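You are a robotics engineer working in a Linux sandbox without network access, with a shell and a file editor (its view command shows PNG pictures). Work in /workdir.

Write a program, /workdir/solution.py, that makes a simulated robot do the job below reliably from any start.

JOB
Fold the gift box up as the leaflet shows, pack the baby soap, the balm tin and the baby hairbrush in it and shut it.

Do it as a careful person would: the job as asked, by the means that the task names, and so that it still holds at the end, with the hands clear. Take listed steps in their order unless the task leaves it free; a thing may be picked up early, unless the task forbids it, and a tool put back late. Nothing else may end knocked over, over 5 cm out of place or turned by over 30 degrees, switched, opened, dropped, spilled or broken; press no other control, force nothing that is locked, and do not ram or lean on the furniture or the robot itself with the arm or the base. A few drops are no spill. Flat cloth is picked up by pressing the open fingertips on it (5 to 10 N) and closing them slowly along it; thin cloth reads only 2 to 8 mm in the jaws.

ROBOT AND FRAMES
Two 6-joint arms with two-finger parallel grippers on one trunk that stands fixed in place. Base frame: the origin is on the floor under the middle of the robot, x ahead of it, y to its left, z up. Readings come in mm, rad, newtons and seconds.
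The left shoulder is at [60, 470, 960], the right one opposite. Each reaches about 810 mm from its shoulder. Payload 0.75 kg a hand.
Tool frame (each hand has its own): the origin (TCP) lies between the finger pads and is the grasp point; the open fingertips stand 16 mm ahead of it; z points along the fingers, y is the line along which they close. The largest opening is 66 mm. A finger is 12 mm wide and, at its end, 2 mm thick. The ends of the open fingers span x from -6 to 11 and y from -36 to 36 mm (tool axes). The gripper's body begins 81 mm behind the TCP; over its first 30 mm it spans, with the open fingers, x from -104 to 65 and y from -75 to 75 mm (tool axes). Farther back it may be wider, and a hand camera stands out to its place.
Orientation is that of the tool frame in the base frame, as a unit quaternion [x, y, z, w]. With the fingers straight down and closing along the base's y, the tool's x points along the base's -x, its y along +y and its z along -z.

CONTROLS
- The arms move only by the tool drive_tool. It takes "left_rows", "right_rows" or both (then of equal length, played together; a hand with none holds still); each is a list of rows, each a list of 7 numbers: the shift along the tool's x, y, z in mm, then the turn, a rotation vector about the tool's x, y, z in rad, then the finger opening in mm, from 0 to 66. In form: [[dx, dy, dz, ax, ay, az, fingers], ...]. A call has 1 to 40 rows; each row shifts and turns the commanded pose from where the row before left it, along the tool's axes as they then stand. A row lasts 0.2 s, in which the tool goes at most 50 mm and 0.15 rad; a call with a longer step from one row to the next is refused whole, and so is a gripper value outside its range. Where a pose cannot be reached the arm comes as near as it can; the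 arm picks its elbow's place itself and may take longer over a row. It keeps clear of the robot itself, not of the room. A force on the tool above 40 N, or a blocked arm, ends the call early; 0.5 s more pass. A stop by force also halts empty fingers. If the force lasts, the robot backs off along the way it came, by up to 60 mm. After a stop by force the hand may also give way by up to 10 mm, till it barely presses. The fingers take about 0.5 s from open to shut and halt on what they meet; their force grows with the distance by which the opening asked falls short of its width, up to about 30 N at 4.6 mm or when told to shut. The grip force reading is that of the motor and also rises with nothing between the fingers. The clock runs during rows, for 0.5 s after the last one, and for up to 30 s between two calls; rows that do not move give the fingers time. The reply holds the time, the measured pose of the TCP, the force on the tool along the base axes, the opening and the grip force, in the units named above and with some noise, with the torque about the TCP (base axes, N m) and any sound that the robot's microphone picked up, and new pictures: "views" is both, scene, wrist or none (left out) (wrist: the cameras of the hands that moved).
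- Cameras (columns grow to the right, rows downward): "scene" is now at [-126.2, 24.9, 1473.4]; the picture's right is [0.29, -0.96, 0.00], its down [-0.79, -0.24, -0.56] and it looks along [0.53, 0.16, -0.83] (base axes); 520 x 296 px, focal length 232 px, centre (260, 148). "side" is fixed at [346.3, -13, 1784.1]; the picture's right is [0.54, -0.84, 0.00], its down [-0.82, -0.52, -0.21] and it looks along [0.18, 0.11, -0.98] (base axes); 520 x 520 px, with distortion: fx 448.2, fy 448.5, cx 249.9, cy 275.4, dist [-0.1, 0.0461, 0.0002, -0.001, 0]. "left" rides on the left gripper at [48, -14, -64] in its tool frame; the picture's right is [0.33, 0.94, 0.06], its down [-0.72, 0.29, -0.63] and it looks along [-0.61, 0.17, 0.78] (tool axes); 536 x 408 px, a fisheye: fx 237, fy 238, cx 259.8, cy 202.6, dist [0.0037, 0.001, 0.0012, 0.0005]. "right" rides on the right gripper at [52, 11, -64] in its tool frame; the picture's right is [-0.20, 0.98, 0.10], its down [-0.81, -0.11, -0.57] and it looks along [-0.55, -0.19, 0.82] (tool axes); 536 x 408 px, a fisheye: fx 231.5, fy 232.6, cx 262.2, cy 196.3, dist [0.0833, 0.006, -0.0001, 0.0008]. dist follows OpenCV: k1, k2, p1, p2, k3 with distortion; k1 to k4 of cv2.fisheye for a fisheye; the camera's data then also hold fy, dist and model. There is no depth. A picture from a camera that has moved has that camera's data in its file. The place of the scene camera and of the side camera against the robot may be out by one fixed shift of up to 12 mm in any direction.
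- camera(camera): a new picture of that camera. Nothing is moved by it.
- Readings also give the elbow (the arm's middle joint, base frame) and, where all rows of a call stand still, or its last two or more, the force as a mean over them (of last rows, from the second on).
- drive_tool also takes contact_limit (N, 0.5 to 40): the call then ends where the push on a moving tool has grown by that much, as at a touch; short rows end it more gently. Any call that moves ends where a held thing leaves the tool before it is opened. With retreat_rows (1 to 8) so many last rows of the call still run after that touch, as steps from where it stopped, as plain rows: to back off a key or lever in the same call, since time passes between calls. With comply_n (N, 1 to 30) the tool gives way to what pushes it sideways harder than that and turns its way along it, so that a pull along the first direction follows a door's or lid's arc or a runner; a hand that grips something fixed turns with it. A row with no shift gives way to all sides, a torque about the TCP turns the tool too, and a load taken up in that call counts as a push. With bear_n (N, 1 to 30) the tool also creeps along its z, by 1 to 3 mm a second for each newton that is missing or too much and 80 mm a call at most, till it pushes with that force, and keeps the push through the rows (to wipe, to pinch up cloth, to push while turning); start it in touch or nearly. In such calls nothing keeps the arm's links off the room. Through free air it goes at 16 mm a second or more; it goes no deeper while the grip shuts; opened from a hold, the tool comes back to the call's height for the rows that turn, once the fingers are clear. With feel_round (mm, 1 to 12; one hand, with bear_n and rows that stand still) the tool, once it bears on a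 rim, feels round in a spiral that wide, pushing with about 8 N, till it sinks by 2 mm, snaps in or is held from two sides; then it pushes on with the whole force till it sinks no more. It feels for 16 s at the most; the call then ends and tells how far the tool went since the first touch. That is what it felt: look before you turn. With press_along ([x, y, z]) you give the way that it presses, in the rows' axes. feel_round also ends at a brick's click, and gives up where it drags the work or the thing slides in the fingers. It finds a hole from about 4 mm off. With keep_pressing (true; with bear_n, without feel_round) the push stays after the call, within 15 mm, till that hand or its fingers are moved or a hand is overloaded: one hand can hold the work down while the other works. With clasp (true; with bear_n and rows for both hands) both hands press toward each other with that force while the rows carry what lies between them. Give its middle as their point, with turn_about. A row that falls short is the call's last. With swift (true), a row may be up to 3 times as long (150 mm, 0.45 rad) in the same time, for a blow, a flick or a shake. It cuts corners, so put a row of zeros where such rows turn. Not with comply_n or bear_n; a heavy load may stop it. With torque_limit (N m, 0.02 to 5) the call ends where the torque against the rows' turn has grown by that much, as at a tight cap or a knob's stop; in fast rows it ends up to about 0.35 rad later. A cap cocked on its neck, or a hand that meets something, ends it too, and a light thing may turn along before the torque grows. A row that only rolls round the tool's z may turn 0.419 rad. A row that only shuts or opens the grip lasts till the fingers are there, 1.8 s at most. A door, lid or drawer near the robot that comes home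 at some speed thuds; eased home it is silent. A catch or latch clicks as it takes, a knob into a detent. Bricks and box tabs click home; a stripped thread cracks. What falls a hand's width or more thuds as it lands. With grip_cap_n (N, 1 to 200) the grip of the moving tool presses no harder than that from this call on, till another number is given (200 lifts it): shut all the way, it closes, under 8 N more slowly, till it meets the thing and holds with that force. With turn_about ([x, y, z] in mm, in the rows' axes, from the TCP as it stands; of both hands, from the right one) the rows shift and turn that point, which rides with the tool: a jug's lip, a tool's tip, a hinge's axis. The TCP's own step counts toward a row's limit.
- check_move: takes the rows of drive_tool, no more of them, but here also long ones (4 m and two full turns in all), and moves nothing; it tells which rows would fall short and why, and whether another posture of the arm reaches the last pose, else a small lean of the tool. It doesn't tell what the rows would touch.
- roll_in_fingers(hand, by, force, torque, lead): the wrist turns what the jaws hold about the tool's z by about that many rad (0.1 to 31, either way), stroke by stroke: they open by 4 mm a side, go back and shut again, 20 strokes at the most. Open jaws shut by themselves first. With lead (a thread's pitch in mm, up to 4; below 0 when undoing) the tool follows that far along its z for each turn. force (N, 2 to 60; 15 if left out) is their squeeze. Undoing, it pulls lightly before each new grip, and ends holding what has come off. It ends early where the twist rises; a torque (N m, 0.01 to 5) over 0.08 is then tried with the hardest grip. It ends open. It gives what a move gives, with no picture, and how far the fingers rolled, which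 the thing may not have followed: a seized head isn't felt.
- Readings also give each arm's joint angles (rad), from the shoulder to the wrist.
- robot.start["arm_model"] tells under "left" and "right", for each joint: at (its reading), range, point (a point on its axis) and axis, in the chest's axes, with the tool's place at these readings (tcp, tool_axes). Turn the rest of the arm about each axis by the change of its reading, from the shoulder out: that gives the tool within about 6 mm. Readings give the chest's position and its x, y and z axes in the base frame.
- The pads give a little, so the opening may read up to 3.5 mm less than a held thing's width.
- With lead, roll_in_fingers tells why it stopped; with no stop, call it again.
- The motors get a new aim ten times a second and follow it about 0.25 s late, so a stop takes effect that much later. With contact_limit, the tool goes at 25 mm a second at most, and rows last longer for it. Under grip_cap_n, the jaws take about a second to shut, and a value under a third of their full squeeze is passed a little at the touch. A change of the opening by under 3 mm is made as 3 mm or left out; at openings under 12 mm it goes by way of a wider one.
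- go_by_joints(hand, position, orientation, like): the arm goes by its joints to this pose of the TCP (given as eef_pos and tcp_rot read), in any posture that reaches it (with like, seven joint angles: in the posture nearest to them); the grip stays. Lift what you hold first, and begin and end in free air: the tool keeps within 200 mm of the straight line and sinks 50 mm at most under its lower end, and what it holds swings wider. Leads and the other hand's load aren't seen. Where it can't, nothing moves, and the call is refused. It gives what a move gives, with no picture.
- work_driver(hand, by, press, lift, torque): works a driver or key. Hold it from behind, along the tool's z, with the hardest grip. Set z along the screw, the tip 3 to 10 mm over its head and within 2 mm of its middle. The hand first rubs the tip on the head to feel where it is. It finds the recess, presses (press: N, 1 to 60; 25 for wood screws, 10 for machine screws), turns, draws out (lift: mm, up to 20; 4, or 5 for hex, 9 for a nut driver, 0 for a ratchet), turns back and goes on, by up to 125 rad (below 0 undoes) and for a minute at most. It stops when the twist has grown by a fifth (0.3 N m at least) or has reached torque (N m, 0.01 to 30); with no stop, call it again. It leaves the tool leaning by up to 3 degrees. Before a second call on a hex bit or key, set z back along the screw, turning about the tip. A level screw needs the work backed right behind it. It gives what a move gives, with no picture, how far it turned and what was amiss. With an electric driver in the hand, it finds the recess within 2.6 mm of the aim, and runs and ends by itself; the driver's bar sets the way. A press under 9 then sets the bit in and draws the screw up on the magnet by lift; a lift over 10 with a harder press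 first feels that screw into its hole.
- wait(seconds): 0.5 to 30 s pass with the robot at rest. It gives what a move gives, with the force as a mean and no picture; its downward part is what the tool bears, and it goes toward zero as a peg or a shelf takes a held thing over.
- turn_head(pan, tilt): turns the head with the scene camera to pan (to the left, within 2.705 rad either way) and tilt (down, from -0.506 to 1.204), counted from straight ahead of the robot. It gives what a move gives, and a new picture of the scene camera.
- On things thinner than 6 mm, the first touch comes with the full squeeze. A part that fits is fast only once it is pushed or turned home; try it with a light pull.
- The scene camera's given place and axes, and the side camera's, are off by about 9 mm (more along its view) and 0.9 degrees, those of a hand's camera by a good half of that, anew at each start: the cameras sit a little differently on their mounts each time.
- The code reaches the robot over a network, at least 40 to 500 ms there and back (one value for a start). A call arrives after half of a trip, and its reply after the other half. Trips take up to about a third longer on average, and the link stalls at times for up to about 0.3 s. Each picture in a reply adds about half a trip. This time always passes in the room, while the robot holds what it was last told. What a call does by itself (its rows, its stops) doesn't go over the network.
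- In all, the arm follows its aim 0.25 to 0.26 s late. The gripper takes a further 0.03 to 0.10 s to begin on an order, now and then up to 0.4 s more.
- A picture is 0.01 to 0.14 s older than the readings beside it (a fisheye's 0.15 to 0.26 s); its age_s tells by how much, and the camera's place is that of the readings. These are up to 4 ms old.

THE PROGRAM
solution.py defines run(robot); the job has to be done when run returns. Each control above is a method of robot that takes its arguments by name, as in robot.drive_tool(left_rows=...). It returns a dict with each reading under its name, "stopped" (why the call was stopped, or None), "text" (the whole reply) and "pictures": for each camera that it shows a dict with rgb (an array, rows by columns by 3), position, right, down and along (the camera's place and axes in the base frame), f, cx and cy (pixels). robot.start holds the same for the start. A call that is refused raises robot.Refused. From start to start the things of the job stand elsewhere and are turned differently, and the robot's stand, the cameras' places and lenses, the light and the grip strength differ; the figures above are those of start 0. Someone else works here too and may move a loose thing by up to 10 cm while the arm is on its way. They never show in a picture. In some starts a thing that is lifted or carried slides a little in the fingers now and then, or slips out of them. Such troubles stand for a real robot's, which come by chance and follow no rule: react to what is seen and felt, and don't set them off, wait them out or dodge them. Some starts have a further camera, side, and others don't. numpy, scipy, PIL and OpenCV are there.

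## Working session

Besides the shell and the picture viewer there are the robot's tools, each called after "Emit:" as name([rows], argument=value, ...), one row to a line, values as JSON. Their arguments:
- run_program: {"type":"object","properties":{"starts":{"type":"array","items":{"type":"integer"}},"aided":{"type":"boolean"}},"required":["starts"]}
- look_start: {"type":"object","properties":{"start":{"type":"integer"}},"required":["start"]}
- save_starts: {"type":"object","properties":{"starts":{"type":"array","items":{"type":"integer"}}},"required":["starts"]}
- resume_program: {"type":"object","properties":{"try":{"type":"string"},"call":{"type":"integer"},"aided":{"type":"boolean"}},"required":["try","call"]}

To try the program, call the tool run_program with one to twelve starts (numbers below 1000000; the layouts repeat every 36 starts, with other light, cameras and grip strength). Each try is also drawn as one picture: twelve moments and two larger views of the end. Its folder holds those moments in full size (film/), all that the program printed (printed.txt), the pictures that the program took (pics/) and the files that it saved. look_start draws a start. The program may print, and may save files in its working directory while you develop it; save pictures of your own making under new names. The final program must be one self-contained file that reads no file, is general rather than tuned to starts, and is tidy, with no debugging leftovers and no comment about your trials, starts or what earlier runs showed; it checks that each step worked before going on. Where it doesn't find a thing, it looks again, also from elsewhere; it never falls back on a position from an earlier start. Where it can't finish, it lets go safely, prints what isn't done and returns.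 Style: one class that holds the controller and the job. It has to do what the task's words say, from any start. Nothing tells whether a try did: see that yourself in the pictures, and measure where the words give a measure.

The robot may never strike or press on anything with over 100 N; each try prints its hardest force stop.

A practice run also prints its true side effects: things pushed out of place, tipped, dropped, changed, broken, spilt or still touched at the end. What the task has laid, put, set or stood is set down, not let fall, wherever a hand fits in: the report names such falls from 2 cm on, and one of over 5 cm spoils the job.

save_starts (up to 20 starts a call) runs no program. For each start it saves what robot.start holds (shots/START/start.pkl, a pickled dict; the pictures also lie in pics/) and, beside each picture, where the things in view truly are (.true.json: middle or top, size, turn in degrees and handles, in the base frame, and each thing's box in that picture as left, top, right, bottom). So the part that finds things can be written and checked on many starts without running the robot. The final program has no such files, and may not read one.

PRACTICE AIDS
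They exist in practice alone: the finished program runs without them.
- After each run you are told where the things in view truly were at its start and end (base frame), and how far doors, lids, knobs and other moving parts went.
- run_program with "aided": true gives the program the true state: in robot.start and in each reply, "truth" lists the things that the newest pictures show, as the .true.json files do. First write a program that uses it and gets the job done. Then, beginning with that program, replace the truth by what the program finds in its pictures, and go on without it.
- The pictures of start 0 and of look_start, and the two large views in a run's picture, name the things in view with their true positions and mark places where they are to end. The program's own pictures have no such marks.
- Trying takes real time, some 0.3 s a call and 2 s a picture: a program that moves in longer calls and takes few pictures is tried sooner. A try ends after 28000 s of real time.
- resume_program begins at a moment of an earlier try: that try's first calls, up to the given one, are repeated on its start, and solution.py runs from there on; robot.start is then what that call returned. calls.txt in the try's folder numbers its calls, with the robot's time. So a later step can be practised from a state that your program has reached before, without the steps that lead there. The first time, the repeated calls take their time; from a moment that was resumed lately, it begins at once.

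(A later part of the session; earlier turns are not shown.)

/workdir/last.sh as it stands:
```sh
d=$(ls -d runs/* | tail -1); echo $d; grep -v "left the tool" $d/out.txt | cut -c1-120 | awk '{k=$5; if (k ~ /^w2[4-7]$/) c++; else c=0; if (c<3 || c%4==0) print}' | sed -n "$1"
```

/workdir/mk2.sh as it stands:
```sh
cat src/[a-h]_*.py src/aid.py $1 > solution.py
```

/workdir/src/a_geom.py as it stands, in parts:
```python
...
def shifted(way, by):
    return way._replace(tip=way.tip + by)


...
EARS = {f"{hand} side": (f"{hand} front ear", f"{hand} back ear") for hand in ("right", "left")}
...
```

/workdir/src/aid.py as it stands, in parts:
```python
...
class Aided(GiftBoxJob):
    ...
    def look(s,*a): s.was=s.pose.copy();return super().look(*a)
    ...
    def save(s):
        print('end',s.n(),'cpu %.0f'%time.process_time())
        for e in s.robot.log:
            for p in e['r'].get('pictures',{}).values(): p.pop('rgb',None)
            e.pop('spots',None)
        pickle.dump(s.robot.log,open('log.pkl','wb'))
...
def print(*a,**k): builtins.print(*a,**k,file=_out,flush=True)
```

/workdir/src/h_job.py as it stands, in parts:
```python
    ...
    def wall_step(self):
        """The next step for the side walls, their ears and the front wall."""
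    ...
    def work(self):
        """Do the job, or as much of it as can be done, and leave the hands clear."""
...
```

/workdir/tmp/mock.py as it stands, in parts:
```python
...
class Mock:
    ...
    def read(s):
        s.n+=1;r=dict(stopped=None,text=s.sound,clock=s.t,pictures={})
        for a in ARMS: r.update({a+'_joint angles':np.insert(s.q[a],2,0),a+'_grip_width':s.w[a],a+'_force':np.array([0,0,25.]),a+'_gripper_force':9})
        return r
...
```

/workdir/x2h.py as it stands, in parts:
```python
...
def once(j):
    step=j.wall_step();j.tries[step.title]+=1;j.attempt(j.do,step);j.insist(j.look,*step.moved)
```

```bash
cd /workdir; sh last.sh '10,110p' | sed 's/ ls=89//' | grep -v " l:("
```

```text
runs/122_start342
   31 r:(2,-116,57) m(2,-1,3) F(-2,-2,0) w44 fw=87 iw=18 wt=2
   34 r:(-0,-103,53) m(-0,1,-0) F(-2,-12,4) w43 fw=91 iw=31 lfe=111 rfe=111 wt=22
   37 r:(-11,-80,52) m(-11,17,1) F(-0,-4,5) w44 fw=91 iw=35 lfe=109 rfe=109 wt=40
   40 r:(-11,-79,45) m(-11,11,0) F(-2,0,4) w44 fw=90 iw=37 wt=53
   43 r:(-4,-82,35) m(-4,0,-3) F(-4,-0,3) w44 fw=87 iw=36 wt=73
   46 r:(7,-80,32) m(7,-6,1) F(-4,-1,4) w40 fw=85 iw=34 ls=90 wt=84
   49 r:(9,-83,25) m(9,-8,3) F(-3,0,5) w40 fw=87 iw=46 rfe=91 wt=90
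   52 r:(8,-83,16) m(8,-7,2) F(-1,-1,3) w35 fw=88 iw=51 rfe=90 wt=97
   55 r:(2,-81,4) m(2,-3,-1) F(-1,-0,1) w32 fw=88 iw=55 rfe=90 wt=97
   58 r:(2,-81,4) m(2,-3,-0) F(-3,-4,4) w31 fw=89 iw=56 rfe=90 wt=97
   61 r:(4,-85,4) m(4,-4,-0) F(2,1,-3) w21 fw=89 iw=83 rfe=90 wt=83
   65 r:(5,-87,5) m(5,-3,1) F(-4,-7,3) w14 fw=90 iw=107 rfe=90 wt=70
   68 r:(6,-89,6) m(6,-2,2) F(5,6,-3) w9 fw=90 iw=109 rfe=90 wt=71
   71 r:(3,-92,5) m(3,-2,1) F(4,4,-0) w66 fw=90 iw=109 rfe=90 wt=70
85 look d(-0,6,-0,1) rfe=90 fw=90 wt=91/70 iw=90/108
99 press the tabs home 0 right: 108 look fw=90 wt=90/70 iw=90/107
   127 r:(-37,-92,62) m(-2,-5,-1) F(0,-0,1) w36 iw=107 wt=70
   133 r:(-37,-87,30) m(-2,1,-1) F(-0,1,0) w36 iw=107 wt=70
   136 r:(-34,-87,16) m(1,1,0) F(0,0,1) w36 iw=107 wt=70
   139 r:(-37,-89,6) m(-2,-2,-6) F(-2,-1,1) w27 iw=106 wt=70
   142 r:(-37,-91,10) m(-2,-2,-2) F(0,-1,-2) w19 iw=106 wt=70
   145 r:(-37,-90,10) m(-2,2,-2) F(3,5,-1) w13 iw=106 wt=70
   148 r:(-36,-92,10) m(-1,3,-2) F(2,6,-0) w9 iw=109 wt=71
   151 r:(-36,-92,10) m(-1,4,-2) F(3,5,-0) w9 iw=109 wt=71
   154 r:(-36,-93,10) m(0,-1,0) F(-2,5,2) w9 iw=109 wt=71
   157 r:(-35,-101,9) m(1,-7,-1) F(3,9,-0) w14 iw=103 wt=77
   160 r:(-34,-103,8) m(2,-7,-2) F(4,9,0) w18 iw=102 wt=78
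   163 r:(-34,-106,7) m(3,-8,-3) F(1,7,-2) w21 iw=101 wt=79
   ! 164 heard: click, click
   166 r:(-34,-108,7) m(3,-8,-3) F(3,8,-1) w26 iw=100 wt=81
   169 r:(-34,-108,7) m(3,-8,-3) F(3,8,-1) w26 iw=100 wt=81
   175 r:(-34,-109,6) m(3,-8,-4) F(1,4,-2) w26 iw=100 wt=81
   187 r:(-34,-107,7) m(2,-7,-3) F(-0,0,-0) w26 iw=99 wt=81
   199 r:(-38,-94,14) m(-2,6,4) F(3,3,-2) w25 iw=98 wt=81
   211 r:(-40,-92,14) m(-3,8,3) F(1,-1,-2) w26 iw=98 wt=81
   214 r:(-39,-86,18) m(0,6,4) F(1,0,-2) w66 iw=98 wt=81
   217 r:(-39,-84,91) m(1,2,3) F(1,1,-1) w66 iw=98 wt=81
220 push the tabs into their slots 3 right: 230 look d(-1,-7,-0,3) ls=93/89 fw=90 wt=90/81 iw=90/98
241 press the tabs home 0 right: 250 look ls=93/89 fw=89
end 250 cpu 114
```

```bash
cd /workdir; python - <<'E'
s=open('x2h.py').read()
open('xc.py','w').write(s+'''
def body(j):
    j.loud=('roll','slots');j.tries['roll the inner wall in']=1
    j.look('front wall',*EARS)
    for _ in range(4):
        if j.wall_step(): once(j)
''')
E
sh mk2.sh xc.py
```

```text
(no output)
```

Emit:
resume_program(try="118_start342", call=822, aided=true)

```text
start 342: the program ran to its end; ended at 2265 s after 173 calls; force stops 0; side effects: none; picture: runs/123_start342/film.png
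truly, at the start (base frame, mm): gift box middle [343.0, 221.0, 733.0], turned -4.0 degrees; baby soap middle [353.0, -39.0, 743.0], turned 117.0 degrees; gift box inside top [343.0, 223.0, 735.0], turned -4.0 degrees; balm tin middle [348.0, -127.0, 741.0], turned 73.0 degrees; baby hairbrush middle [506.0, 29.0, 742.0], turned 21.0 degrees; gift box inner wall middle [331.0, 50.0, 733.0], turned to 0.0 degrees (shut 90.0, open 0.0); gift box wall top middle [332.0, 77.0, 733.0], turned to -0.0 degrees (shut 90.0, open 0.0); gift box front wall middle [334.0, 105.0, 733.0], turned to -0.0 degrees (shut 90.0, open 0.0); gift box right front ear middle [445.0, 96.0, 733.0], turned to -0.0 degrees (shut 90.0, open 0.0); gift box left front ear middle [224.0, 112.0, 733.0], turned to -0.0 degrees (shut 90.0, open 0.0); gift box back wall middle [351.0, 337.0, 733.0], turned to -0.0 degrees (shut 90.0, open 0.0); gift box right side middle [454.0, 213.0, 733.0], turned to 0.0 degrees (shut 90.0, open 0.0); gift box right back ear middle [462.0, 329.0, 733.0], turned to 0.0 degrees (shut 90.0, open 0.0); gift box left side middle [232.0, 229.0, 733.0], turned to 0.0 degrees (shut 90.0, open 0.0); gift box left back ear middle [240.0, 344.0, 733.0], turned to 0.0 degrees (shut 90.0, open 0.0); gift box lid middle [359.0, 448.0, 733.0], turned to 0.0 degrees (shut 90.0, open 0.0)
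truly, at the end (base frame, mm): gift box middle [405.0, 14.0, 733.0], turned 2.0 degrees; baby soap middle [509.0, -310.0, 743.0], turned 90.0 degrees; gift box inside top [405.0, 15.0, 735.0], turned 2.0 degrees; balm tin middle [405.0, -307.0, 741.0], turned 119.0 degrees; baby hairbrush middle [591.0, -296.0, 742.0], turned 91.0 degrees; gift box wall top middle [408.0, -75.0, 782.0], turned to 87.8 degrees (shut 90.0, open 0.0); gift box inner wall middle [408.0, -71.0, 758.0], turned to 91.4 degrees (shut 90.0, open 0.0); gift box front wall middle [408.0, -78.0, 758.0], turned to 89.4 degrees (shut 90.0, open 0.0); gift box left front ear middle [351.0, -77.0, 758.0], turned to 89.6 degrees (shut 90.0, open 0.0); gift box left side middle [319.0, 11.0, 758.0], turned to 89.2 degrees (shut 90.0, open 0.0); gift box right side middle [492.0, 17.0, 758.0], turned to 90.1 degrees (shut 90.0, open 0.0); gift box left back ear middle [343.0, 101.0, 758.0], turned to 87.4 degrees (shut 90.0, open 0.0); gift box right back ear middle [461.0, 105.0, 758.0], turned to 88.1 degrees (shut 90.0, open 0.0); gift box back wall middle [401.0, 130.0, 733.0], turned to -0.0 degrees (shut 90.0, open 0.0); gift box lid middle [398.0, 241.0, 733.0], turned to 0.0 degrees (shut 90.0, open 0.0); gift box left lid wing middle [296.0, 241.0, 733.0], turned to 0.1 degrees (shut 90.0, open 0.0)
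truly, parts that move: gift box inner wall turns from 90 (shut) to 0 (open) degrees: 0 at the start, 0 to 128.7 on the way, 91.4 at the end; gift box wall top turns from 90 (shut) to 0 (open) degrees: -0 at the start, -0 to 98 on the way, 87.8 at the end; gift box front wall turns from 90 (shut) to 0 (open) degrees: -0 at the start, -0 to 91.3 on the way, 89.4 at the end; gift box right front ear turns from 90 (shut) to 0 (open) degrees: -0 at the start, -0 to 110.2 on the way, 89.1 at the end; gift box left front ear turns from 90 (shut) to 0 (open) degrees: -0 at the start, -0 to 110.1 on the way, 89.6 at the end; gift box back wall turns from 90 (shut) to 0 (open) degrees: -0 at the start, -0 to 0.6 on the way, -0 at the end; gift box right side turns from 90 (shut) to 0 (open) degrees: 0 at the start, 0 to 90.7 on the way, 90.1 at the end; gift box right back ear turns from 90 (shut) to 0 (open) degrees: 0 at the start, 0 to 88.4 on the way, 88.1 at the end
```

```bash
cd /workdir; sh last.sh '3,110p' | sed 's/ ls=89//' | grep -v " l:("
```

```text
runs/123_start342
13 look d(-4,-8,-0,0) lfe=97/88 rfe=94/89 fw=54 wt=41/48 iw=80/71
   31 r:(34,-144,31) m(-1,2,-0) F(-2,-2,2) w36 iw=71 lfe=88 wt=48
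   34 r:(36,-133,41) m(1,1,0) F(0,-1,-2) w36 iw=71 lfe=88 wt=48
   37 r:(35,-117,48) m(0,1,2) F(-1,-0,-1) w36 iw=71 lfe=88 wt=48
   40 r:(33,-106,44) m(-2,1,-3) F(-2,-3,1) w36 iw=71 lfe=88 wt=48
   43 r:(33,-93,49) m(-2,2,2) F(-3,-4,1) w36 fw=74 iw=71 lfe=88 wt=48
   46 r:(35,-82,48) m(0,0,1) F(-2,-5,2) w36 fw=90 iw=71 lfe=90 wt=48
   49 r:(35,-83,40) m(-0,-1,-3) F(-2,-4,2) w29 fw=89 iw=71 lfe=91 wt=48
   52 r:(35,-84,30) m(-0,-3,-6) F(-1,-2,2) w23 fw=86 iw=83 lfe=89 wt=64
   55 r:(35,-83,26) m(-0,-2,-1) F(-3,-5,4) w24 fw=87 iw=87 lfe=89 wt=66
   58 r:(35,-80,20) m(-0,-0,2) F(-3,-4,2) w29 fw=87 iw=87 lfe=89 wt=64
   61 r:(36,-81,13) m(1,-1,1) F(-2,-2,2) w29 fw=88 iw=90 lfe=89 wt=66
   64 r:(37,-84,12) m(2,-1,-0) F(3,2,-0) w19 fw=89 iw=98 lfe=90 wt=70
   67 r:(35,-87,8) m(0,-1,-4) F(2,1,1) w12 fw=90 iw=107 lfe=90 wt=70
   70 r:(35,-88,8) m(0,1,-4) F(5,6,1) w9 fw=90 iw=111 lfe=90 wt=69
   73 r:(35,-88,8) m(0,2,-3) F(5,6,-1) w9 fw=90 iw=111 lfe=90 wt=69
   76 r:(35,-88,9) m(-0,0,1) F(-4,5,5) w9 fw=90 iw=110 lfe=90 wt=70
   79 r:(36,-90,7) m(1,-0,-2) F(1,7,1) w14 fw=90 iw=109 lfe=90 wt=72
   82 r:(36,-93,6) m(0,-1,-2) F(2,10,2) w18 fw=90 iw=108 lfe=90 wt=73
   85 r:(36,-95,6) m(1,-1,-2) F(1,9,1) w22 fw=90 iw=105 lfe=90 wt=75
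   88 r:(36,-98,6) m(1,-2,-3) F(3,10,2) w26 fw=90 iw=104 lfe=90 wt=77
   91 r:(36,-98,5) m(0,-2,-3) F(-1,9,0) w26 fw=90 iw=104 lfe=90 wt=77
   97 r:(36,-98,5) m(0,-2,-3) F(3,8,0) w26 fw=90 iw=104 lfe=90 wt=77
   109 r:(36,-97,6) m(0,-1,-2) F(0,1,-0) w25 fw=90 iw=104 lfe=90 wt=77
   121 r:(32,-90,9) m(-4,6,1) F(1,0,-2) w25 fw=90 iw=102 lfe=90 wt=76
   133 r:(27,-82,11) m(-8,14,2) F(1,-1,0) w25 fw=90 iw=102 lfe=90 wt=76
   136 r:(24,-79,11) m(-3,3,-0) F(1,0,-0) w66 fw=90 iw=102 lfe=90 wt=76
   139 r:(24,-77,78) m(-1,2,-2) F(1,2,-2) w66 fw=90 iw=102 lfe=90 wt=76
142 roll the inner wall in 4 right: 152 look ls=93/89 lfe=90 rfe=90 fw=90 wt=89/76 iw=90/102
   ! 157 heard: click, click
164 press the tabs home 0 right: 173 look ls=93/89 fw=90
end 173 cpu 88
```

```bash
cd /workdir; cat > x.py <<'E'
def run(robot):
    j=Aided(robot)
    try:
        j.work()
    except Exception:
        import traceback;print(traceback.format_exc()[-600:])
    j.save()
E
cat > xd.py <<'E'
class Short(Aided):
    def tuck_flap(s,plan):
        if not s.tries['spoilt']:
            s.tries['spoilt']=1;by=(6,8,10,14)[int(abs(s.robot.start['left_eef_pos'][0])*10)%4];print('short by',by)
            a,b,c,(ready,tucked,*rest)=plan;plan=a,b,c,(ready,shifted(tucked,-by*Y)._replace(push=3*Y),*rest)
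        super().tuck_flap(plan)
def run(robot):
    Short.loud=('shut','tuck')
    j=Short(robot)
    try:
        j.work()
    except Exception:
        import traceback;print(traceback.format_exc()[-600:])
    j.save()
E
sh mk2.sh xd.py; cp -r src src_run124
```

```text
(no output)
```

Emit:
run_program(starts=[341,351,352,354,356,358,362,367], aided=true)

```text
start 341: the program ran to its end; ended at 3516 s after 1400 calls; force stops 0; side effects: none; picture: runs/124_start341/film.png
truly, at the start (base frame, mm): gift box middle [429.0, 244.0, 735.0], turned -11.0 degrees; baby soap middle [459.0, -35.0, 744.0], turned 61.0 degrees; gift box inside top [430.0, 245.0, 736.0], turned -11.0 degrees; balm tin middle [479.0, -201.0, 743.0], turned 120.0 degrees; baby hairbrush middle [317.0, -52.0, 743.0], turned -146.0 degrees; gift box front wall middle [407.0, 130.0, 735.0], turned to -0.0 degrees (shut 90.0, open 0.0); gift box right side middle [538.0, 222.0, 735.0], turned to 0.0 degrees (shut 90.0, open 0.0); gift box left side middle [320.0, 265.0, 735.0], turned to 0.0 degrees (shut 90.0, open 0.0); gift box wall top middle [401.0, 102.0, 735.0], turned to -0.0 degrees (shut 90.0, open 0.0); gift box back wall middle [452.0, 358.0, 735.0], turned to -0.0 degrees (shut 90.0, open 0.0); gift box right front ear middle [515.0, 107.0, 735.0], turned to -0.0 degrees (shut 90.0, open 0.0); gift box inner wall middle [396.0, 75.0, 735.0], turned to 0.0 degrees (shut 90.0, open 0.0); gift box left front ear middle [298.0, 150.0, 735.0], turned to -0.0 degrees (shut 90.0, open 0.0); gift box right back ear middle [561.0, 335.0, 735.0], turned to 0.0 degrees (shut 90.0, open 0.0); gift box left back ear middle [343.0, 379.0, 735.0], turned to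 0.0 degrees (shut 90.0, open 0.0); leaflet middle [706.0, 280.0, 866.0], turned -94.0 degrees
truly, at the end (base frame, mm): gift box middle [413.0, 21.0, 735.0], turned -2.0 degrees; baby soap middle [453.0, 0.0, 747.0], turned -93.0 degrees; gift box inside top [413.0, 23.0, 736.0], turned -2.0 degrees; baby hairbrush middle [364.0, 21.0, 746.0], turned 91.0 degrees
truly, parts that move: gift box front wall turns from 90 (shut) to 0 (open) degrees: -0 at the start, -0.1 to 92.1 on the way, 89.4 at the end; gift box right side turns from 90 (shut) to 0 (open) degrees: 0 at the start, 0 to 160.4 on the way, 89.1 at the end; gift box left side turns from 90 (shut) to 0 (open) degrees: 0 at the start, 0 to 158.9 on the way, 89.1 at the end; gift box wall top turns from 90 (shut) to 0 (open) degrees: -0 at the start, -0.3 to 93.2 on the way, 87.4 at the end; gift box back wall turns from 90 (shut) to 0 (open) degrees: -0 at the start, -0 to 91.2 on the way, 86.2 at the end; gift box right front ear turns from 90 (shut) to 0 (open) degrees: -0 at the start, -76.3 to 168 on the way, 89.6 at the end; gift box inner wall turns from 90 (shut) to 0 (open) degrees: 0 at the start, 0 to 109.4 on the way, 91.8 at the end; gift box left front ear turns from 90 (shut) to 0 (open) degrees: -0 at the start, -71.8 to 169.7 on the way, 89.6 at the end

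start 351: the program ran to its end; ended at 3166 s after 1231 calls; force stops 0; side effects: none; picture: runs/124_start351/film.png
truly, at the start (base frame, mm): gift box middle [401.0, 158.0, 735.0], turned -6.0 degrees; baby soap middle [316.0, -126.0, 745.0], turned 115.0 degrees; gift box inside top [401.0, 159.0, 737.0], turned -6.0 degrees; balm tin middle [496.0, -125.0, 744.0], turned 2.0 degrees; baby hairbrush middle [629.0, 84.0, 744.0], turned 81.0 degrees; gift box inner wall middle [385.0, -13.0, 735.0], turned to 0.0 degrees (shut 90.0, open 0.0); gift box wall top middle [387.0, 14.0, 735.0], turned to -0.0 degrees (shut 90.0, open 0.0); gift box left side middle [290.0, 169.0, 735.0], turned to 0.0 degrees (shut 90.0, open 0.0); gift box back wall middle [412.0, 274.0, 735.0], turned to -0.0 degrees (shut 90.0, open 0.0); gift box front wall middle [390.0, 42.0, 735.0], turned to -0.0 degrees (shut 90.0, open 0.0); gift box left back ear middle [302.0, 284.0, 735.0], turned to 0.0 degrees (shut 90.0, open 0.0); gift box right front ear middle [500.0, 30.0, 735.0], turned to -0.0 degrees (shut 90.0, open 0.0); gift box right side middle [512.0, 147.0, 735.0], turned to 0.0 degrees (shut 90.0, open 0.0); gift box left front ear middle [279.0, 52.0, 735.0], turned to -0.0 degrees (shut 90.0, open 0.0); gift box right back ear middle [523.0, 262.0, 735.0], turned to 0.0 degrees (shut 90.0, open 0.0); gift box lid middle [423.0, 384.0, 735.0], turned to 0.0 degrees (shut 90.0, open 0.0)
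truly, at the end (base frame, mm): gift box middle [414.0, -28.0, 735.0], turned 2.0 degrees; baby soap middle [452.0, 10.0, 748.0], turned 91.0 degrees; gift box inside top [414.0, -27.0, 737.0], turned 2.0 degrees; balm tin middle [380.0, 11.0, 747.0], turned 18.0 degrees; baby hairbrush middle [422.0, -70.0, 747.0], turned 2.0 degrees
truly, parts that move: gift box inner wall turns from 90 (shut) to 0 (open) degrees: 0 at the start, 0 to 109.6 on the way, 90.3 at the end; gift box wall top turns from 90 (shut) to 0 (open) degrees: -0 at the start, -0.1 to 97.1 on the way, 88.9 at the end; gift box left side turns from 90 (shut) to 0 (open) degrees: 0 at the start, 0 to 158.8 on the way, 89.6 at the end; gift box back wall turns from 90 (shut) to 0 (open) degrees: -0 at the start, -0.2 to 91 on the way, 87.6 at the end; gift box front wall turns from 90 (shut) to 0 (open) degrees: -0 at the start, -0.1 to 91.8 on the way, 89.4 at the end; gift box left back ear turns from 90 (shut) to 0 (open) degrees: 0 at the start, -71 to 168.1 on the way, 89.5 at the end; gift box right front ear turns from 90 (shut) to 0 (open) degrees: -0 at the start, -75.4 to 169.6 on the way, 89.6 at the end; gift box right side turns from 90 (shut) to 0 (open) degrees: 0 at the start, 0 to 160.1 on the way, 89.6 at the end

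start 352: the program ran to its end; ended at 3682 s after 1590 calls; force stops 0; side effects: none; picture: runs/124_start352/film.png
truly, at the start (base frame, mm): gift box middle [417.0, 281.0, 743.0], turned 47.0 degrees; baby soap middle [401.0, -74.0, 752.0], turned 96.0 degrees; gift box inside top [416.0, 282.0, 744.0], turned 47.0 degrees; balm tin middle [297.0, -58.0, 752.0], turned -43.0 degrees; baby hairbrush middle [528.0, -59.0, 751.0], turned -63.0 degrees; gift box right side middle [493.0, 362.0, 743.0], turned to -0.0 degrees (shut 90.0, open 0.0); gift box right back ear middle [408.0, 441.0, 743.0], turned to 0.0 degrees (shut 90.0, open 0.0); gift box back wall middle [332.0, 360.0, 743.0], turned to -0.0 degrees (shut 90.0, open 0.0); gift box right front ear middle [579.0, 282.0, 743.0], turned to -0.0 degrees (shut 90.0, open 0.0); gift box front wall middle [503.0, 202.0, 743.0], turned to -0.0 degrees (shut 90.0, open 0.0); gift box left side middle [342.0, 199.0, 743.0], turned to 0.0 degrees (shut 90.0, open 0.0); gift box wall top middle [523.0, 183.0, 743.0], turned to -0.0 degrees (shut 90.0, open 0.0); gift box left back ear middle [257.0, 278.0, 743.0], turned to 0.0 degrees (shut 90.0, open 0.0); gift box right lid wing middle [317.0, 512.0, 743.0], turned to 0.0 degrees (shut 90.0, open 0.0); gift box lid middle [251.0, 436.0, 743.0], turned to -0.0 degrees (shut 90.0, open 0.0); gift box inner wall middle [543.0, 164.0, 743.0], turned to 0.0 degrees (shut 90.0, open 0.0)
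truly, at the end (base frame, mm): gift box middle [396.0, 65.0, 743.0], turned 2.0 degrees; baby soap middle [366.0, 103.0, 755.0], turned 3.0 degrees; gift box inside top [396.0, 67.0, 744.0], turned 2.0 degrees; balm tin middle [431.0, 72.0, 755.0], turned -145.0 degrees; baby hairbrush middle [388.0, 23.0, 755.0], turned 0.0 degrees; gift box left back ear middle [334.0, 151.0, 767.0], turned to 89.5 degrees (shut 90.0, open 0.0); gift box back wall middle [392.0, 158.0, 768.0], turned to 87.6 degrees (shut 90.0, open 0.0); gift box right back ear middle [451.0, 156.0, 767.0], turned to 89.5 degrees (shut 90.0, open 0.0)
truly, parts that move: gift box right side turns from 90 (shut) to 0 (open) degrees: -0 at the start, -0 to 160.4 on the way, 90.4 at the end; gift box right back ear turns from 90 (shut) to 0 (open) degrees: 0 at the start, -76.3 to 166.1 on the way, 89.5 at the end; gift box back wall turns from 90 (shut) to 0 (open) degrees: -0 at the start, -0.1 to 91 on the way, 87.6 at the end; gift box right front ear turns from 90 (shut) to 0 (open) degrees: -0 at the start, -76.3 to 172 on the way, 89.6 at the end; gift box front wall turns from 90 (shut) to 0 (open) degrees: -0 at the start, -0.1 to 91.4 on the way, 89.4 at the end; gift box left side turns from 90 (shut) to 0 (open) degrees: 0 at the start, 0 to 161.1 on the way, 90.8 at the end; gift box wall top turns from 90 (shut) to 0 (open) degrees: -0 at the start, -0.1 to 98.1 on the way, 88.3 at the end; gift box left back ear turns from 90 (shut) to 0 (open) degrees: 0 at the start, -78.8 to 172 on the way, 89.5 at the end

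start 354: the program ran to its end; ended at 2838 s after 1185 calls; force stops 0; side effects: none; picture: runs/124_start354/film.png
truly, at the start (base frame, mm): gift box middle [448.0, 255.0, 742.0], turned -22.0 degrees; baby soap middle [525.0, 25.0, 751.0], turned 66.0 degrees; gift box inside top [448.0, 257.0, 744.0], turned -22.0 degrees; balm tin middle [411.0, -12.0, 752.0], turned 136.0 degrees; baby hairbrush middle [434.0, -156.0, 751.0], turned -25.0 degrees; gift box left front ear middle [300.0, 188.0, 742.0], turned to -0.0 degrees (shut 90.0, open 0.0); gift box left side middle [345.0, 297.0, 742.0], turned to 0.0 degrees (shut 90.0, open 0.0); gift box front wall middle [404.0, 147.0, 742.0], turned to -0.0 degrees (shut 90.0, open 0.0); gift box wall top middle [393.0, 121.0, 742.0], turned to -0.0 degrees (shut 90.0, open 0.0); gift box inner wall middle [383.0, 96.0, 742.0], turned to 0.0 degrees (shut 90.0, open 0.0); gift box left back ear middle [388.0, 404.0, 742.0], turned to 0.0 degrees (shut 90.0, open 0.0); gift box back wall middle [491.0, 363.0, 742.0], turned to -0.0 degrees (shut 90.0, open 0.0); gift box right front ear middle [506.0, 104.0, 742.0], turned to -0.0 degrees (shut 90.0, open 0.0); gift box right side middle [550.0, 213.0, 742.0], turned to 0.0 degrees (shut 90.0, open 0.0); gift box right back ear middle [594.0, 320.0, 742.0], turned to 0.0 degrees (shut 90.0, open 0.0); gift box left lid wing middle [441.0, 507.0, 742.0], turned to 0.0 degrees (shut 90.0, open 0.0)
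truly, at the end (base frame, mm): gift box middle [397.0, 14.0, 742.0], turned 3.0 degrees; baby soap middle [436.0, 47.0, 754.0], turned 91.0 degrees; gift box inside top [397.0, 15.0, 744.0], turned 3.0 degrees; balm tin middle [365.0, 53.0, 755.0], turned 63.0 degrees; baby hairbrush middle [395.0, -29.0, 754.0], turned 2.0 degrees
truly, parts that move: gift box left front ear turns from 90 (shut) to 0 (open) degrees: -0 at the start, -64.8 to 172 on the way, 89.6 at the end; gift box left side turns from 90 (shut) to 0 (open) degrees: 0 at the start, 0 to 157 on the way, 89.6 at the end; gift box front wall turns from 90 (shut) to 0 (open) degrees: -0 at the start, -0.1 to 91.3 on the way, 89.4 at the end; gift box wall top turns from 90 (shut) to 0 (open) degrees: -0 at the start, -0.7 to 97.1 on the way, 89.7 at the end; gift box inner wall turns from 90 (shut) to 0 (open) degrees: 0 at the start, 0 to 109.6 on the way, 89.5 at the end; gift box left back ear turns from 90 (shut) to 0 (open) degrees: 0 at the start, -64.7 to 172 on the way, 89.5 at the end; gift box back wall turns from 90 (shut) to 0 (open) degrees: -0 at the start, -0 to 90.9 on the way, 87.6 at the end; gift box right front ear turns from 90 (shut) to 0 (open) degrees: -0 at the start, -75.1 to 172 on the way, 89.6 at the end

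start 356: the program ran to its end; ended at 3256 s after 1274 calls; force stops 0; side effects: none; picture: runs/124_start356/film.png
truly, at the start (base frame, mm): gift box middle [457.0, 95.0, 740.0], turned 14.0 degrees; baby soap middle [346.0, -157.0, 750.0], turned 79.0 degrees; gift box inside top [457.0, 97.0, 741.0], turned 14.0 degrees; balm tin middle [319.0, -75.0, 748.0], turned 162.0 degrees; baby hairbrush middle [639.0, -236.0, 748.0], turned 158.0 degrees; gift box left side middle [349.0, 68.0, 740.0], turned to 0.0 degrees (shut 90.0, open 0.0); gift box left back ear middle [322.0, 181.0, 740.0], turned to 0.0 degrees (shut 90.0, open 0.0); gift box left front ear middle [378.0, -46.0, 740.0], turned to -0.0 degrees (shut 90.0, open 0.0); gift box inner wall middle [498.0, -72.0, 740.0], turned to 0.0 degrees (shut 90.0, open 0.0); gift box wall top middle [492.0, -45.0, 740.0], turned to -0.0 degrees (shut 90.0, open 0.0); gift box back wall middle [429.0, 208.0, 740.0], turned to -0.0 degrees (shut 90.0, open 0.0); gift box front wall middle [485.0, -18.0, 740.0], turned to -0.0 degrees (shut 90.0, open 0.0); gift box left lid wing middle [304.0, 294.0, 740.0], turned to 0.0 degrees (shut 90.0, open 0.0); gift box lid middle [402.0, 315.0, 740.0], turned to 0.0 degrees (shut 90.0, open 0.0); gift box right side middle [565.0, 122.0, 740.0], turned to 0.0 degrees (shut 90.0, open 0.0); gift box right back ear middle [537.0, 234.0, 740.0], turned to 0.0 degrees (shut 90.0, open 0.0)
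truly, at the end (base frame, mm): gift box middle [406.0, 16.0, 740.0], turned 3.0 degrees; baby soap middle [446.0, -7.0, 753.0], turned 91.0 degrees; gift box inside top [406.0, 18.0, 741.0], turned 3.0 degrees; balm tin middle [440.0, 62.0, 751.0], turned -28.0 degrees; baby hairbrush middle [358.0, 21.0, 751.0], turned -86.0 degrees
truly, parts that move: gift box left side turns from 90 (shut) to 0 (open) degrees: 0 at the start, 0 to 158.1 on the way, 89.6 at the end; gift box left back ear turns from 90 (shut) to 0 (open) degrees: 0 at the start, -68.8 to 172 on the way, 89.5 at the end; gift box left front ear turns from 90 (shut) to 0 (open) degrees: -0 at the start, -68.8 to 170.7 on the way, 89.6 at the end; gift box inner wall turns from 90 (shut) to 0 (open) degrees: 0 at the start, 0 to 108.7 on the way, 88.8 at the end; gift box wall top turns from 90 (shut) to 0 (open) degrees: -0 at the start, -0.4 to 98.3 on the way, 90.4 at the end; gift box back wall turns from 90 (shut) to 0 (open) degrees: -0 at the start, -0.1 to 91.3 on the way, 87.6 at the end; gift box front wall turns from 90 (shut) to 0 (open) degrees: -0 at the start, -0.1 to 91.8 on the way, 89.4 at the end; gift box left lid wing turns from 90 (shut) to 0 (open) degrees: 0 at the start, 0 to 168.9 on the way, 96 at the end

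start 358: the program ran to its end; ended at 3205 s after 1245 calls; force stops 1, the hardest at 42 N; side effects: none; picture: runs/124_start358/film.png
truly, at the start (base frame, mm): gift box middle [445.0, 242.0, 734.0], turned 45.0 degrees; baby soap middle [394.0, -80.0, 745.0], turned -141.0 degrees; gift box inside top [444.0, 243.0, 736.0], turned 45.0 degrees; balm tin middle [311.0, -207.0, 743.0], turned -152.0 degrees; baby hairbrush middle [668.0, -118.0, 743.0], turned 167.0 degrees; gift box back wall middle [363.0, 325.0, 734.0], turned to -0.0 degrees (shut 90.0, open 0.0); gift box left side middle [366.0, 164.0, 734.0], turned to 0.0 degrees (shut 90.0, open 0.0); gift box left back ear middle [285.0, 246.0, 734.0], turned to 0.0 degrees (shut 90.0, open 0.0); gift box right side middle [524.0, 320.0, 734.0], turned to 0.0 degrees (shut 90.0, open 0.0); gift box right back ear middle [442.0, 402.0, 734.0], turned to 0.0 degrees (shut 90.0, open 0.0); gift box front wall middle [527.0, 159.0, 734.0], turned to -0.0 degrees (shut 90.0, open 0.0); gift box left front ear middle [449.0, 81.0, 734.0], turned to -0.0 degrees (shut 90.0, open 0.0); gift box lid middle [285.0, 404.0, 734.0], turned to 0.0 degrees (shut 90.0, open 0.0); gift box wall top middle [546.0, 140.0, 734.0], turned to -0.0 degrees (shut 90.0, open 0.0); gift box right front ear middle [606.0, 237.0, 734.0], turned to -0.0 degrees (shut 90.0, open 0.0); gift box left lid wing middle [211.0, 335.0, 734.0], turned to 0.0 degrees (shut 90.0, open 0.0)
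truly, at the end (base frame, mm): gift box middle [411.0, -28.0, 734.0], turned 5.0 degrees; baby soap middle [447.0, 4.0, 748.0], turned -85.0 degrees; gift box inside top [411.0, -26.0, 736.0], turned 5.0 degrees; balm tin middle [369.0, 1.0, 746.0], turned -18.0 degrees; baby hairbrush middle [417.0, -70.0, 746.0], turned 5.0 degrees
truly, parts that move: gift box back wall turns from 90 (shut) to 0 (open) degrees: -0 at the start, -0 to 90.9 on the way, 87.6 at the end; gift box left side turns from 90 (shut) to 0 (open) degrees: 0 at the start, 0 to 160 on the way, 90.3 at the end; gift box left back ear turns from 90 (shut) to 0 (open) degrees: 0 at the start, -75.2 to 170.9 on the way, 89.5 at the end; gift box right side turns from 90 (shut) to 0 (open) degrees: 0 at the start, 0 to 159.4 on the way, 89.6 at the end; gift box right back ear turns from 90 (shut) to 0 (open) degrees: 0 at the start, -72.3 to 162.8 on the way, 89.4 at the end; gift box front wall turns from 90 (shut) to 0 (open) degrees: -0 at the start, -0.1 to 91.3 on the way, 89.4 at the end; gift box left front ear turns from 90 (shut) to 0 (open) degrees: -0 at the start, -75.2 to 166 on the way, 89.6 at the end; gift box lid turns from 90 (shut) to 0 (open) degrees: 0 at the start, -1.4 to 94.6 on the way, 94.6 at the end

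start 362: the program ran to its end; ended at 3762 s after 1441 calls; force stops 0; side effects: none; picture: runs/124_start362/film.png
truly, at the start (base frame, mm): gift box middle [236.0, 357.0, 750.0], turned 3.0 degrees; baby soap middle [406.0, -70.0, 759.0], turned 87.0 degrees; gift box inside top [235.0, 358.0, 751.0], turned 3.0 degrees; balm tin middle [359.0, 114.0, 758.0], turned 8.0 degrees; baby hairbrush middle [505.0, 53.0, 758.0], turned -86.0 degrees; gift box right side middle [347.0, 362.0, 750.0], turned to 0.0 degrees (shut 90.0, open 0.0); gift box inner wall middle [244.0, 185.0, 750.0], turned to 0.0 degrees (shut 90.0, open 0.0); gift box wall top middle [243.0, 213.0, 750.0], turned to -0.0 degrees (shut 90.0, open 0.0); gift box right back ear middle [340.0, 478.0, 750.0], turned to 0.0 degrees (shut 90.0, open 0.0); gift box right front ear middle [352.0, 245.0, 750.0], turned to -0.0 degrees (shut 90.0, open 0.0); gift box back wall middle [230.0, 473.0, 750.0], turned to -0.0 degrees (shut 90.0, open 0.0); gift box front wall middle [241.0, 240.0, 750.0], turned to -0.0 degrees (shut 90.0, open 0.0); gift box left side middle [125.0, 351.0, 750.0], turned to -0.0 degrees (shut 90.0, open 0.0); leaflet middle [603.0, 370.0, 881.0], turned -95.0 degrees; gift box left front ear middle [131.0, 234.0, 750.0], turned to -0.0 degrees (shut 90.0, open 0.0); gift box right lid wing middle [325.0, 592.0, 750.0], turned to 0.0 degrees (shut 90.0, open 0.0)
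truly, at the end (base frame, mm): gift box middle [440.0, -79.0, 750.0], turned 16.0 degrees; baby soap middle [421.0, -120.0, 762.0], turned -164.0 degrees; gift box inside top [439.0, -78.0, 751.0], turned 16.0 degrees; balm tin middle [474.0, -62.0, 761.0], turned -21.0 degrees; baby hairbrush middle [428.0, -21.0, 761.0], turned 16.0 degrees; gift box left front ear middle [409.0, -180.0, 775.0], turned to 89.6 degrees (shut 90.0, open 0.0); leaflet middle [613.0, 369.0, 881.0], turned -93.0 degrees; gift box wall top middle [464.0, -164.0, 799.0], turned to 88.2 degrees (shut 90.0, open 0.0); gift box front wall middle [465.0, -168.0, 775.0], turned to 89.4 degrees (shut 90.0, open 0.0); gift box inner wall middle [463.0, -161.0, 775.0], turned to 91.0 degrees (shut 90.0, open 0.0)
truly, parts that move: gift box right side turns from 90 (shut) to 0 (open) degrees: 0 at the start, 0 to 160 on the way, 89.6 at the end; gift box inner wall turns from 90 (shut) to 0 (open) degrees: 0 at the start, -0.2 to 110 on the way, 91 at the end; gift box wall top turns from 90 (shut) to 0 (open) degrees: -0 at the start, -0.1 to 98 on the way, 88.2 at the end; gift box right back ear turns from 90 (shut) to 0 (open) degrees: 0 at the start, -75 to 170.8 on the way, 89.5 at the end; gift box right front ear turns from 90 (shut) to 0 (open) degrees: -0 at the start, -75 to 165.4 on the way, 89.6 at the end; gift box back wall turns from 90 (shut) to 0 (open) degrees: -0 at the start, -0.1 to 91.4 on the way, 87.6 at the end; gift box front wall turns from 90 (shut) to 0 (open) degrees: -0 at the start, -0.1 to 91.3 on the way, 89.4 at the end; gift box left side turns from 90 (shut) to 0 (open) degrees: -0 at the start, -0 to 158.5 on the way, 89.6 at the end

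start 367: the program ran to its end; ended at 3436 s after 1369 calls; force stops 0; side effects: none; picture: runs/124_start367/film.png
truly, at the start (base frame, mm): gift box middle [481.0, 206.0, 731.0], turned 8.0 degrees; baby soap middle [249.0, -45.0, 741.0], turned -8.0 degrees; gift box inside top [481.0, 207.0, 733.0], turned 8.0 degrees; balm tin middle [381.0, -65.0, 741.0], turned 137.0 degrees; baby hairbrush middle [481.0, -169.0, 740.0], turned -27.0 degrees; gift box left side middle [371.0, 190.0, 731.0], turned to 0.0 degrees (shut 90.0, open 0.0); gift box left back ear middle [354.0, 304.0, 731.0], turned to 0.0 degrees (shut 90.0, open 0.0); gift box left front ear middle [388.0, 73.0, 731.0], turned to -0.0 degrees (shut 90.0, open 0.0); gift box back wall middle [464.0, 321.0, 731.0], turned to -0.0 degrees (shut 90.0, open 0.0); gift box front wall middle [498.0, 91.0, 731.0], turned to -0.0 degrees (shut 90.0, open 0.0); gift box wall top middle [502.0, 63.0, 731.0], turned to -0.0 degrees (shut 90.0, open 0.0); gift box right side middle [591.0, 222.0, 731.0], turned to 0.0 degrees (shut 90.0, open 0.0); gift box inner wall middle [506.0, 36.0, 731.0], turned to 0.0 degrees (shut 90.0, open 0.0); gift box left lid wing middle [347.0, 419.0, 731.0], turned to 0.0 degrees (shut 90.0, open 0.0); gift box right back ear middle [574.0, 336.0, 731.0], turned to 0.0 degrees (shut 90.0, open 0.0); gift box lid middle [448.0, 431.0, 731.0], turned to 0.0 degrees (shut 90.0, open 0.0)
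truly, at the end (base frame, mm): gift box middle [395.0, 24.0, 731.0], turned -1.0 degrees; baby soap middle [433.0, 56.0, 744.0], turned 89.0 degrees; gift box inside top [395.0, 26.0, 733.0], turned -1.0 degrees; balm tin middle [358.0, 62.0, 744.0], turned 3.0 degrees; baby hairbrush middle [400.0, -20.0, 743.0], turned 177.0 degrees
truly, parts that move: gift box left side turns from 90 (shut) to 0 (open) degrees: 0 at the start, 0 to 156.7 on the way, 89.6 at the end; gift box left back ear turns from 90 (shut) to 0 (open) degrees: 0 at the start, -63.9 to 170.4 on the way, 89.5 at the end; gift box left front ear turns from 90 (shut) to 0 (open) degrees: -0 at the start, -63.9 to 168 on the way, 89.6 at the end; gift box back wall turns from 90 (shut) to 0 (open) degrees: -0 at the start, -0.2 to 90.9 on the way, 87.6 at the end; gift box front wall turns from 90 (shut) to 0 (open) degrees: -0 at the start, -0.1 to 92.2 on the way, 89.4 at the end; gift box wall top turns from 90 (shut) to 0 (open) degrees: -0 at the start, -0.1 to 97.1 on the way, 88.4 at the end; gift box right side turns from 90 (shut) to 0 (open) degrees: 0 at the start, 0 to 158.7 on the way, 89.6 at the end; gift box inner wall turns from 90 (shut) to 0 (open) degrees: 0 at the start, 0 to 109 on the way, 90.7 at the end
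```

```bash
cd /workdir; for d in runs/124_*; do echo == $d; grep -c Setback $d/out.txt; sed -n '/short by/,$p' $d/out.txt | grep -v "^   [0-9]* [lr]:" | cut -c1-150; done
```

```text
== runs/124_start341
7
short by 14
1292 shut the lid 3 left: 1305 look d(3,-6,0,0) bw=85 lid=81 flap=73/88
1305 tuck the flap in 3 left: Setback: out of reach
1320 look bw=85 lid=82 flap=73/88
1320 tuck the flap in 3 left: Setback: out of reach
1335 look bw=84/86 lid=82/81 lw=93/98 rw=101/96 flap=73/88
1335 tuck the flap in 3 left: Setback: out of reach
1350 look bw=84/86 lid=83/81 lw=87/98 rw=101/96 flap=73/88
1350 tuck the flap in 3 left: Setback: out of reach
1365 look bw=84/86 lid=83/81 lw=87/98 rw=101/96 flap=73/88
1365 tuck the flap in 3 left: Setback: out of reach
1381 look bw=84/86 lid=83/81 lw=86/98 rw=100/96 flap=73/88
1381 tuck the flap in 3 left: Setback: out of reach
1396 look bw=84/86 lid=83/81 lw=85/98 rw=101/96 flap=73/88
Giving up: could not tuck the flap in. Not done: shutting the lid.
end 1400 cpu 572
== runs/124_start351
1
short by 6
1217 shut the lid 3 left: 1230 look bw=88 flap=68/85
The box is folded, packed and shut.
end 1231 cpu 325
== runs/124_start352
0
short by 10
1563 shut the lid 3 left: 1589 look d(1,-5,-0,-1) bw=87 flap=69/85
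The box is folded, packed and shut.
end 1590 cpu 408
== runs/124_start354
1
short by 8
1170 shut the lid 3 left: 1184 look d(-0,-5,0,0) lbe=93/90 bw=87 lid=96 flap=62/85
The box is folded, packed and shut.
end 1185 cpu 313
== runs/124_start356
0
short by 8
1260 shut the lid 3 left: 1273 look lbe=93/90 bw=88 lid=90/95 flap=67/85
The box is folded, packed and shut.
end 1274 cpu 326
== runs/124_start358
1
short by 10
1231 shut the lid 3 left: 1244 look bw=89/88 lid=89/95 rw=100/96 flap=70/85
The box is folded, packed and shut.
end 1245 cpu 359
== runs/124_start362
5
short by 6
1425 shut the lid 3 left: 1440 look d(-5,4,-0,-0) rbe=93/90 bw=88 rw=101/97 flap=65/85
The box is folded, packed and shut.
end 1441 cpu 370
== runs/124_start367
2
short by 8
1355 shut the lid 3 left: 1368 look rbe=86/90 bw=86/88 lid=97/95 rw=98/94 flap=68/85
The box is folded, packed and shut.
end 1369 cpu 359
```

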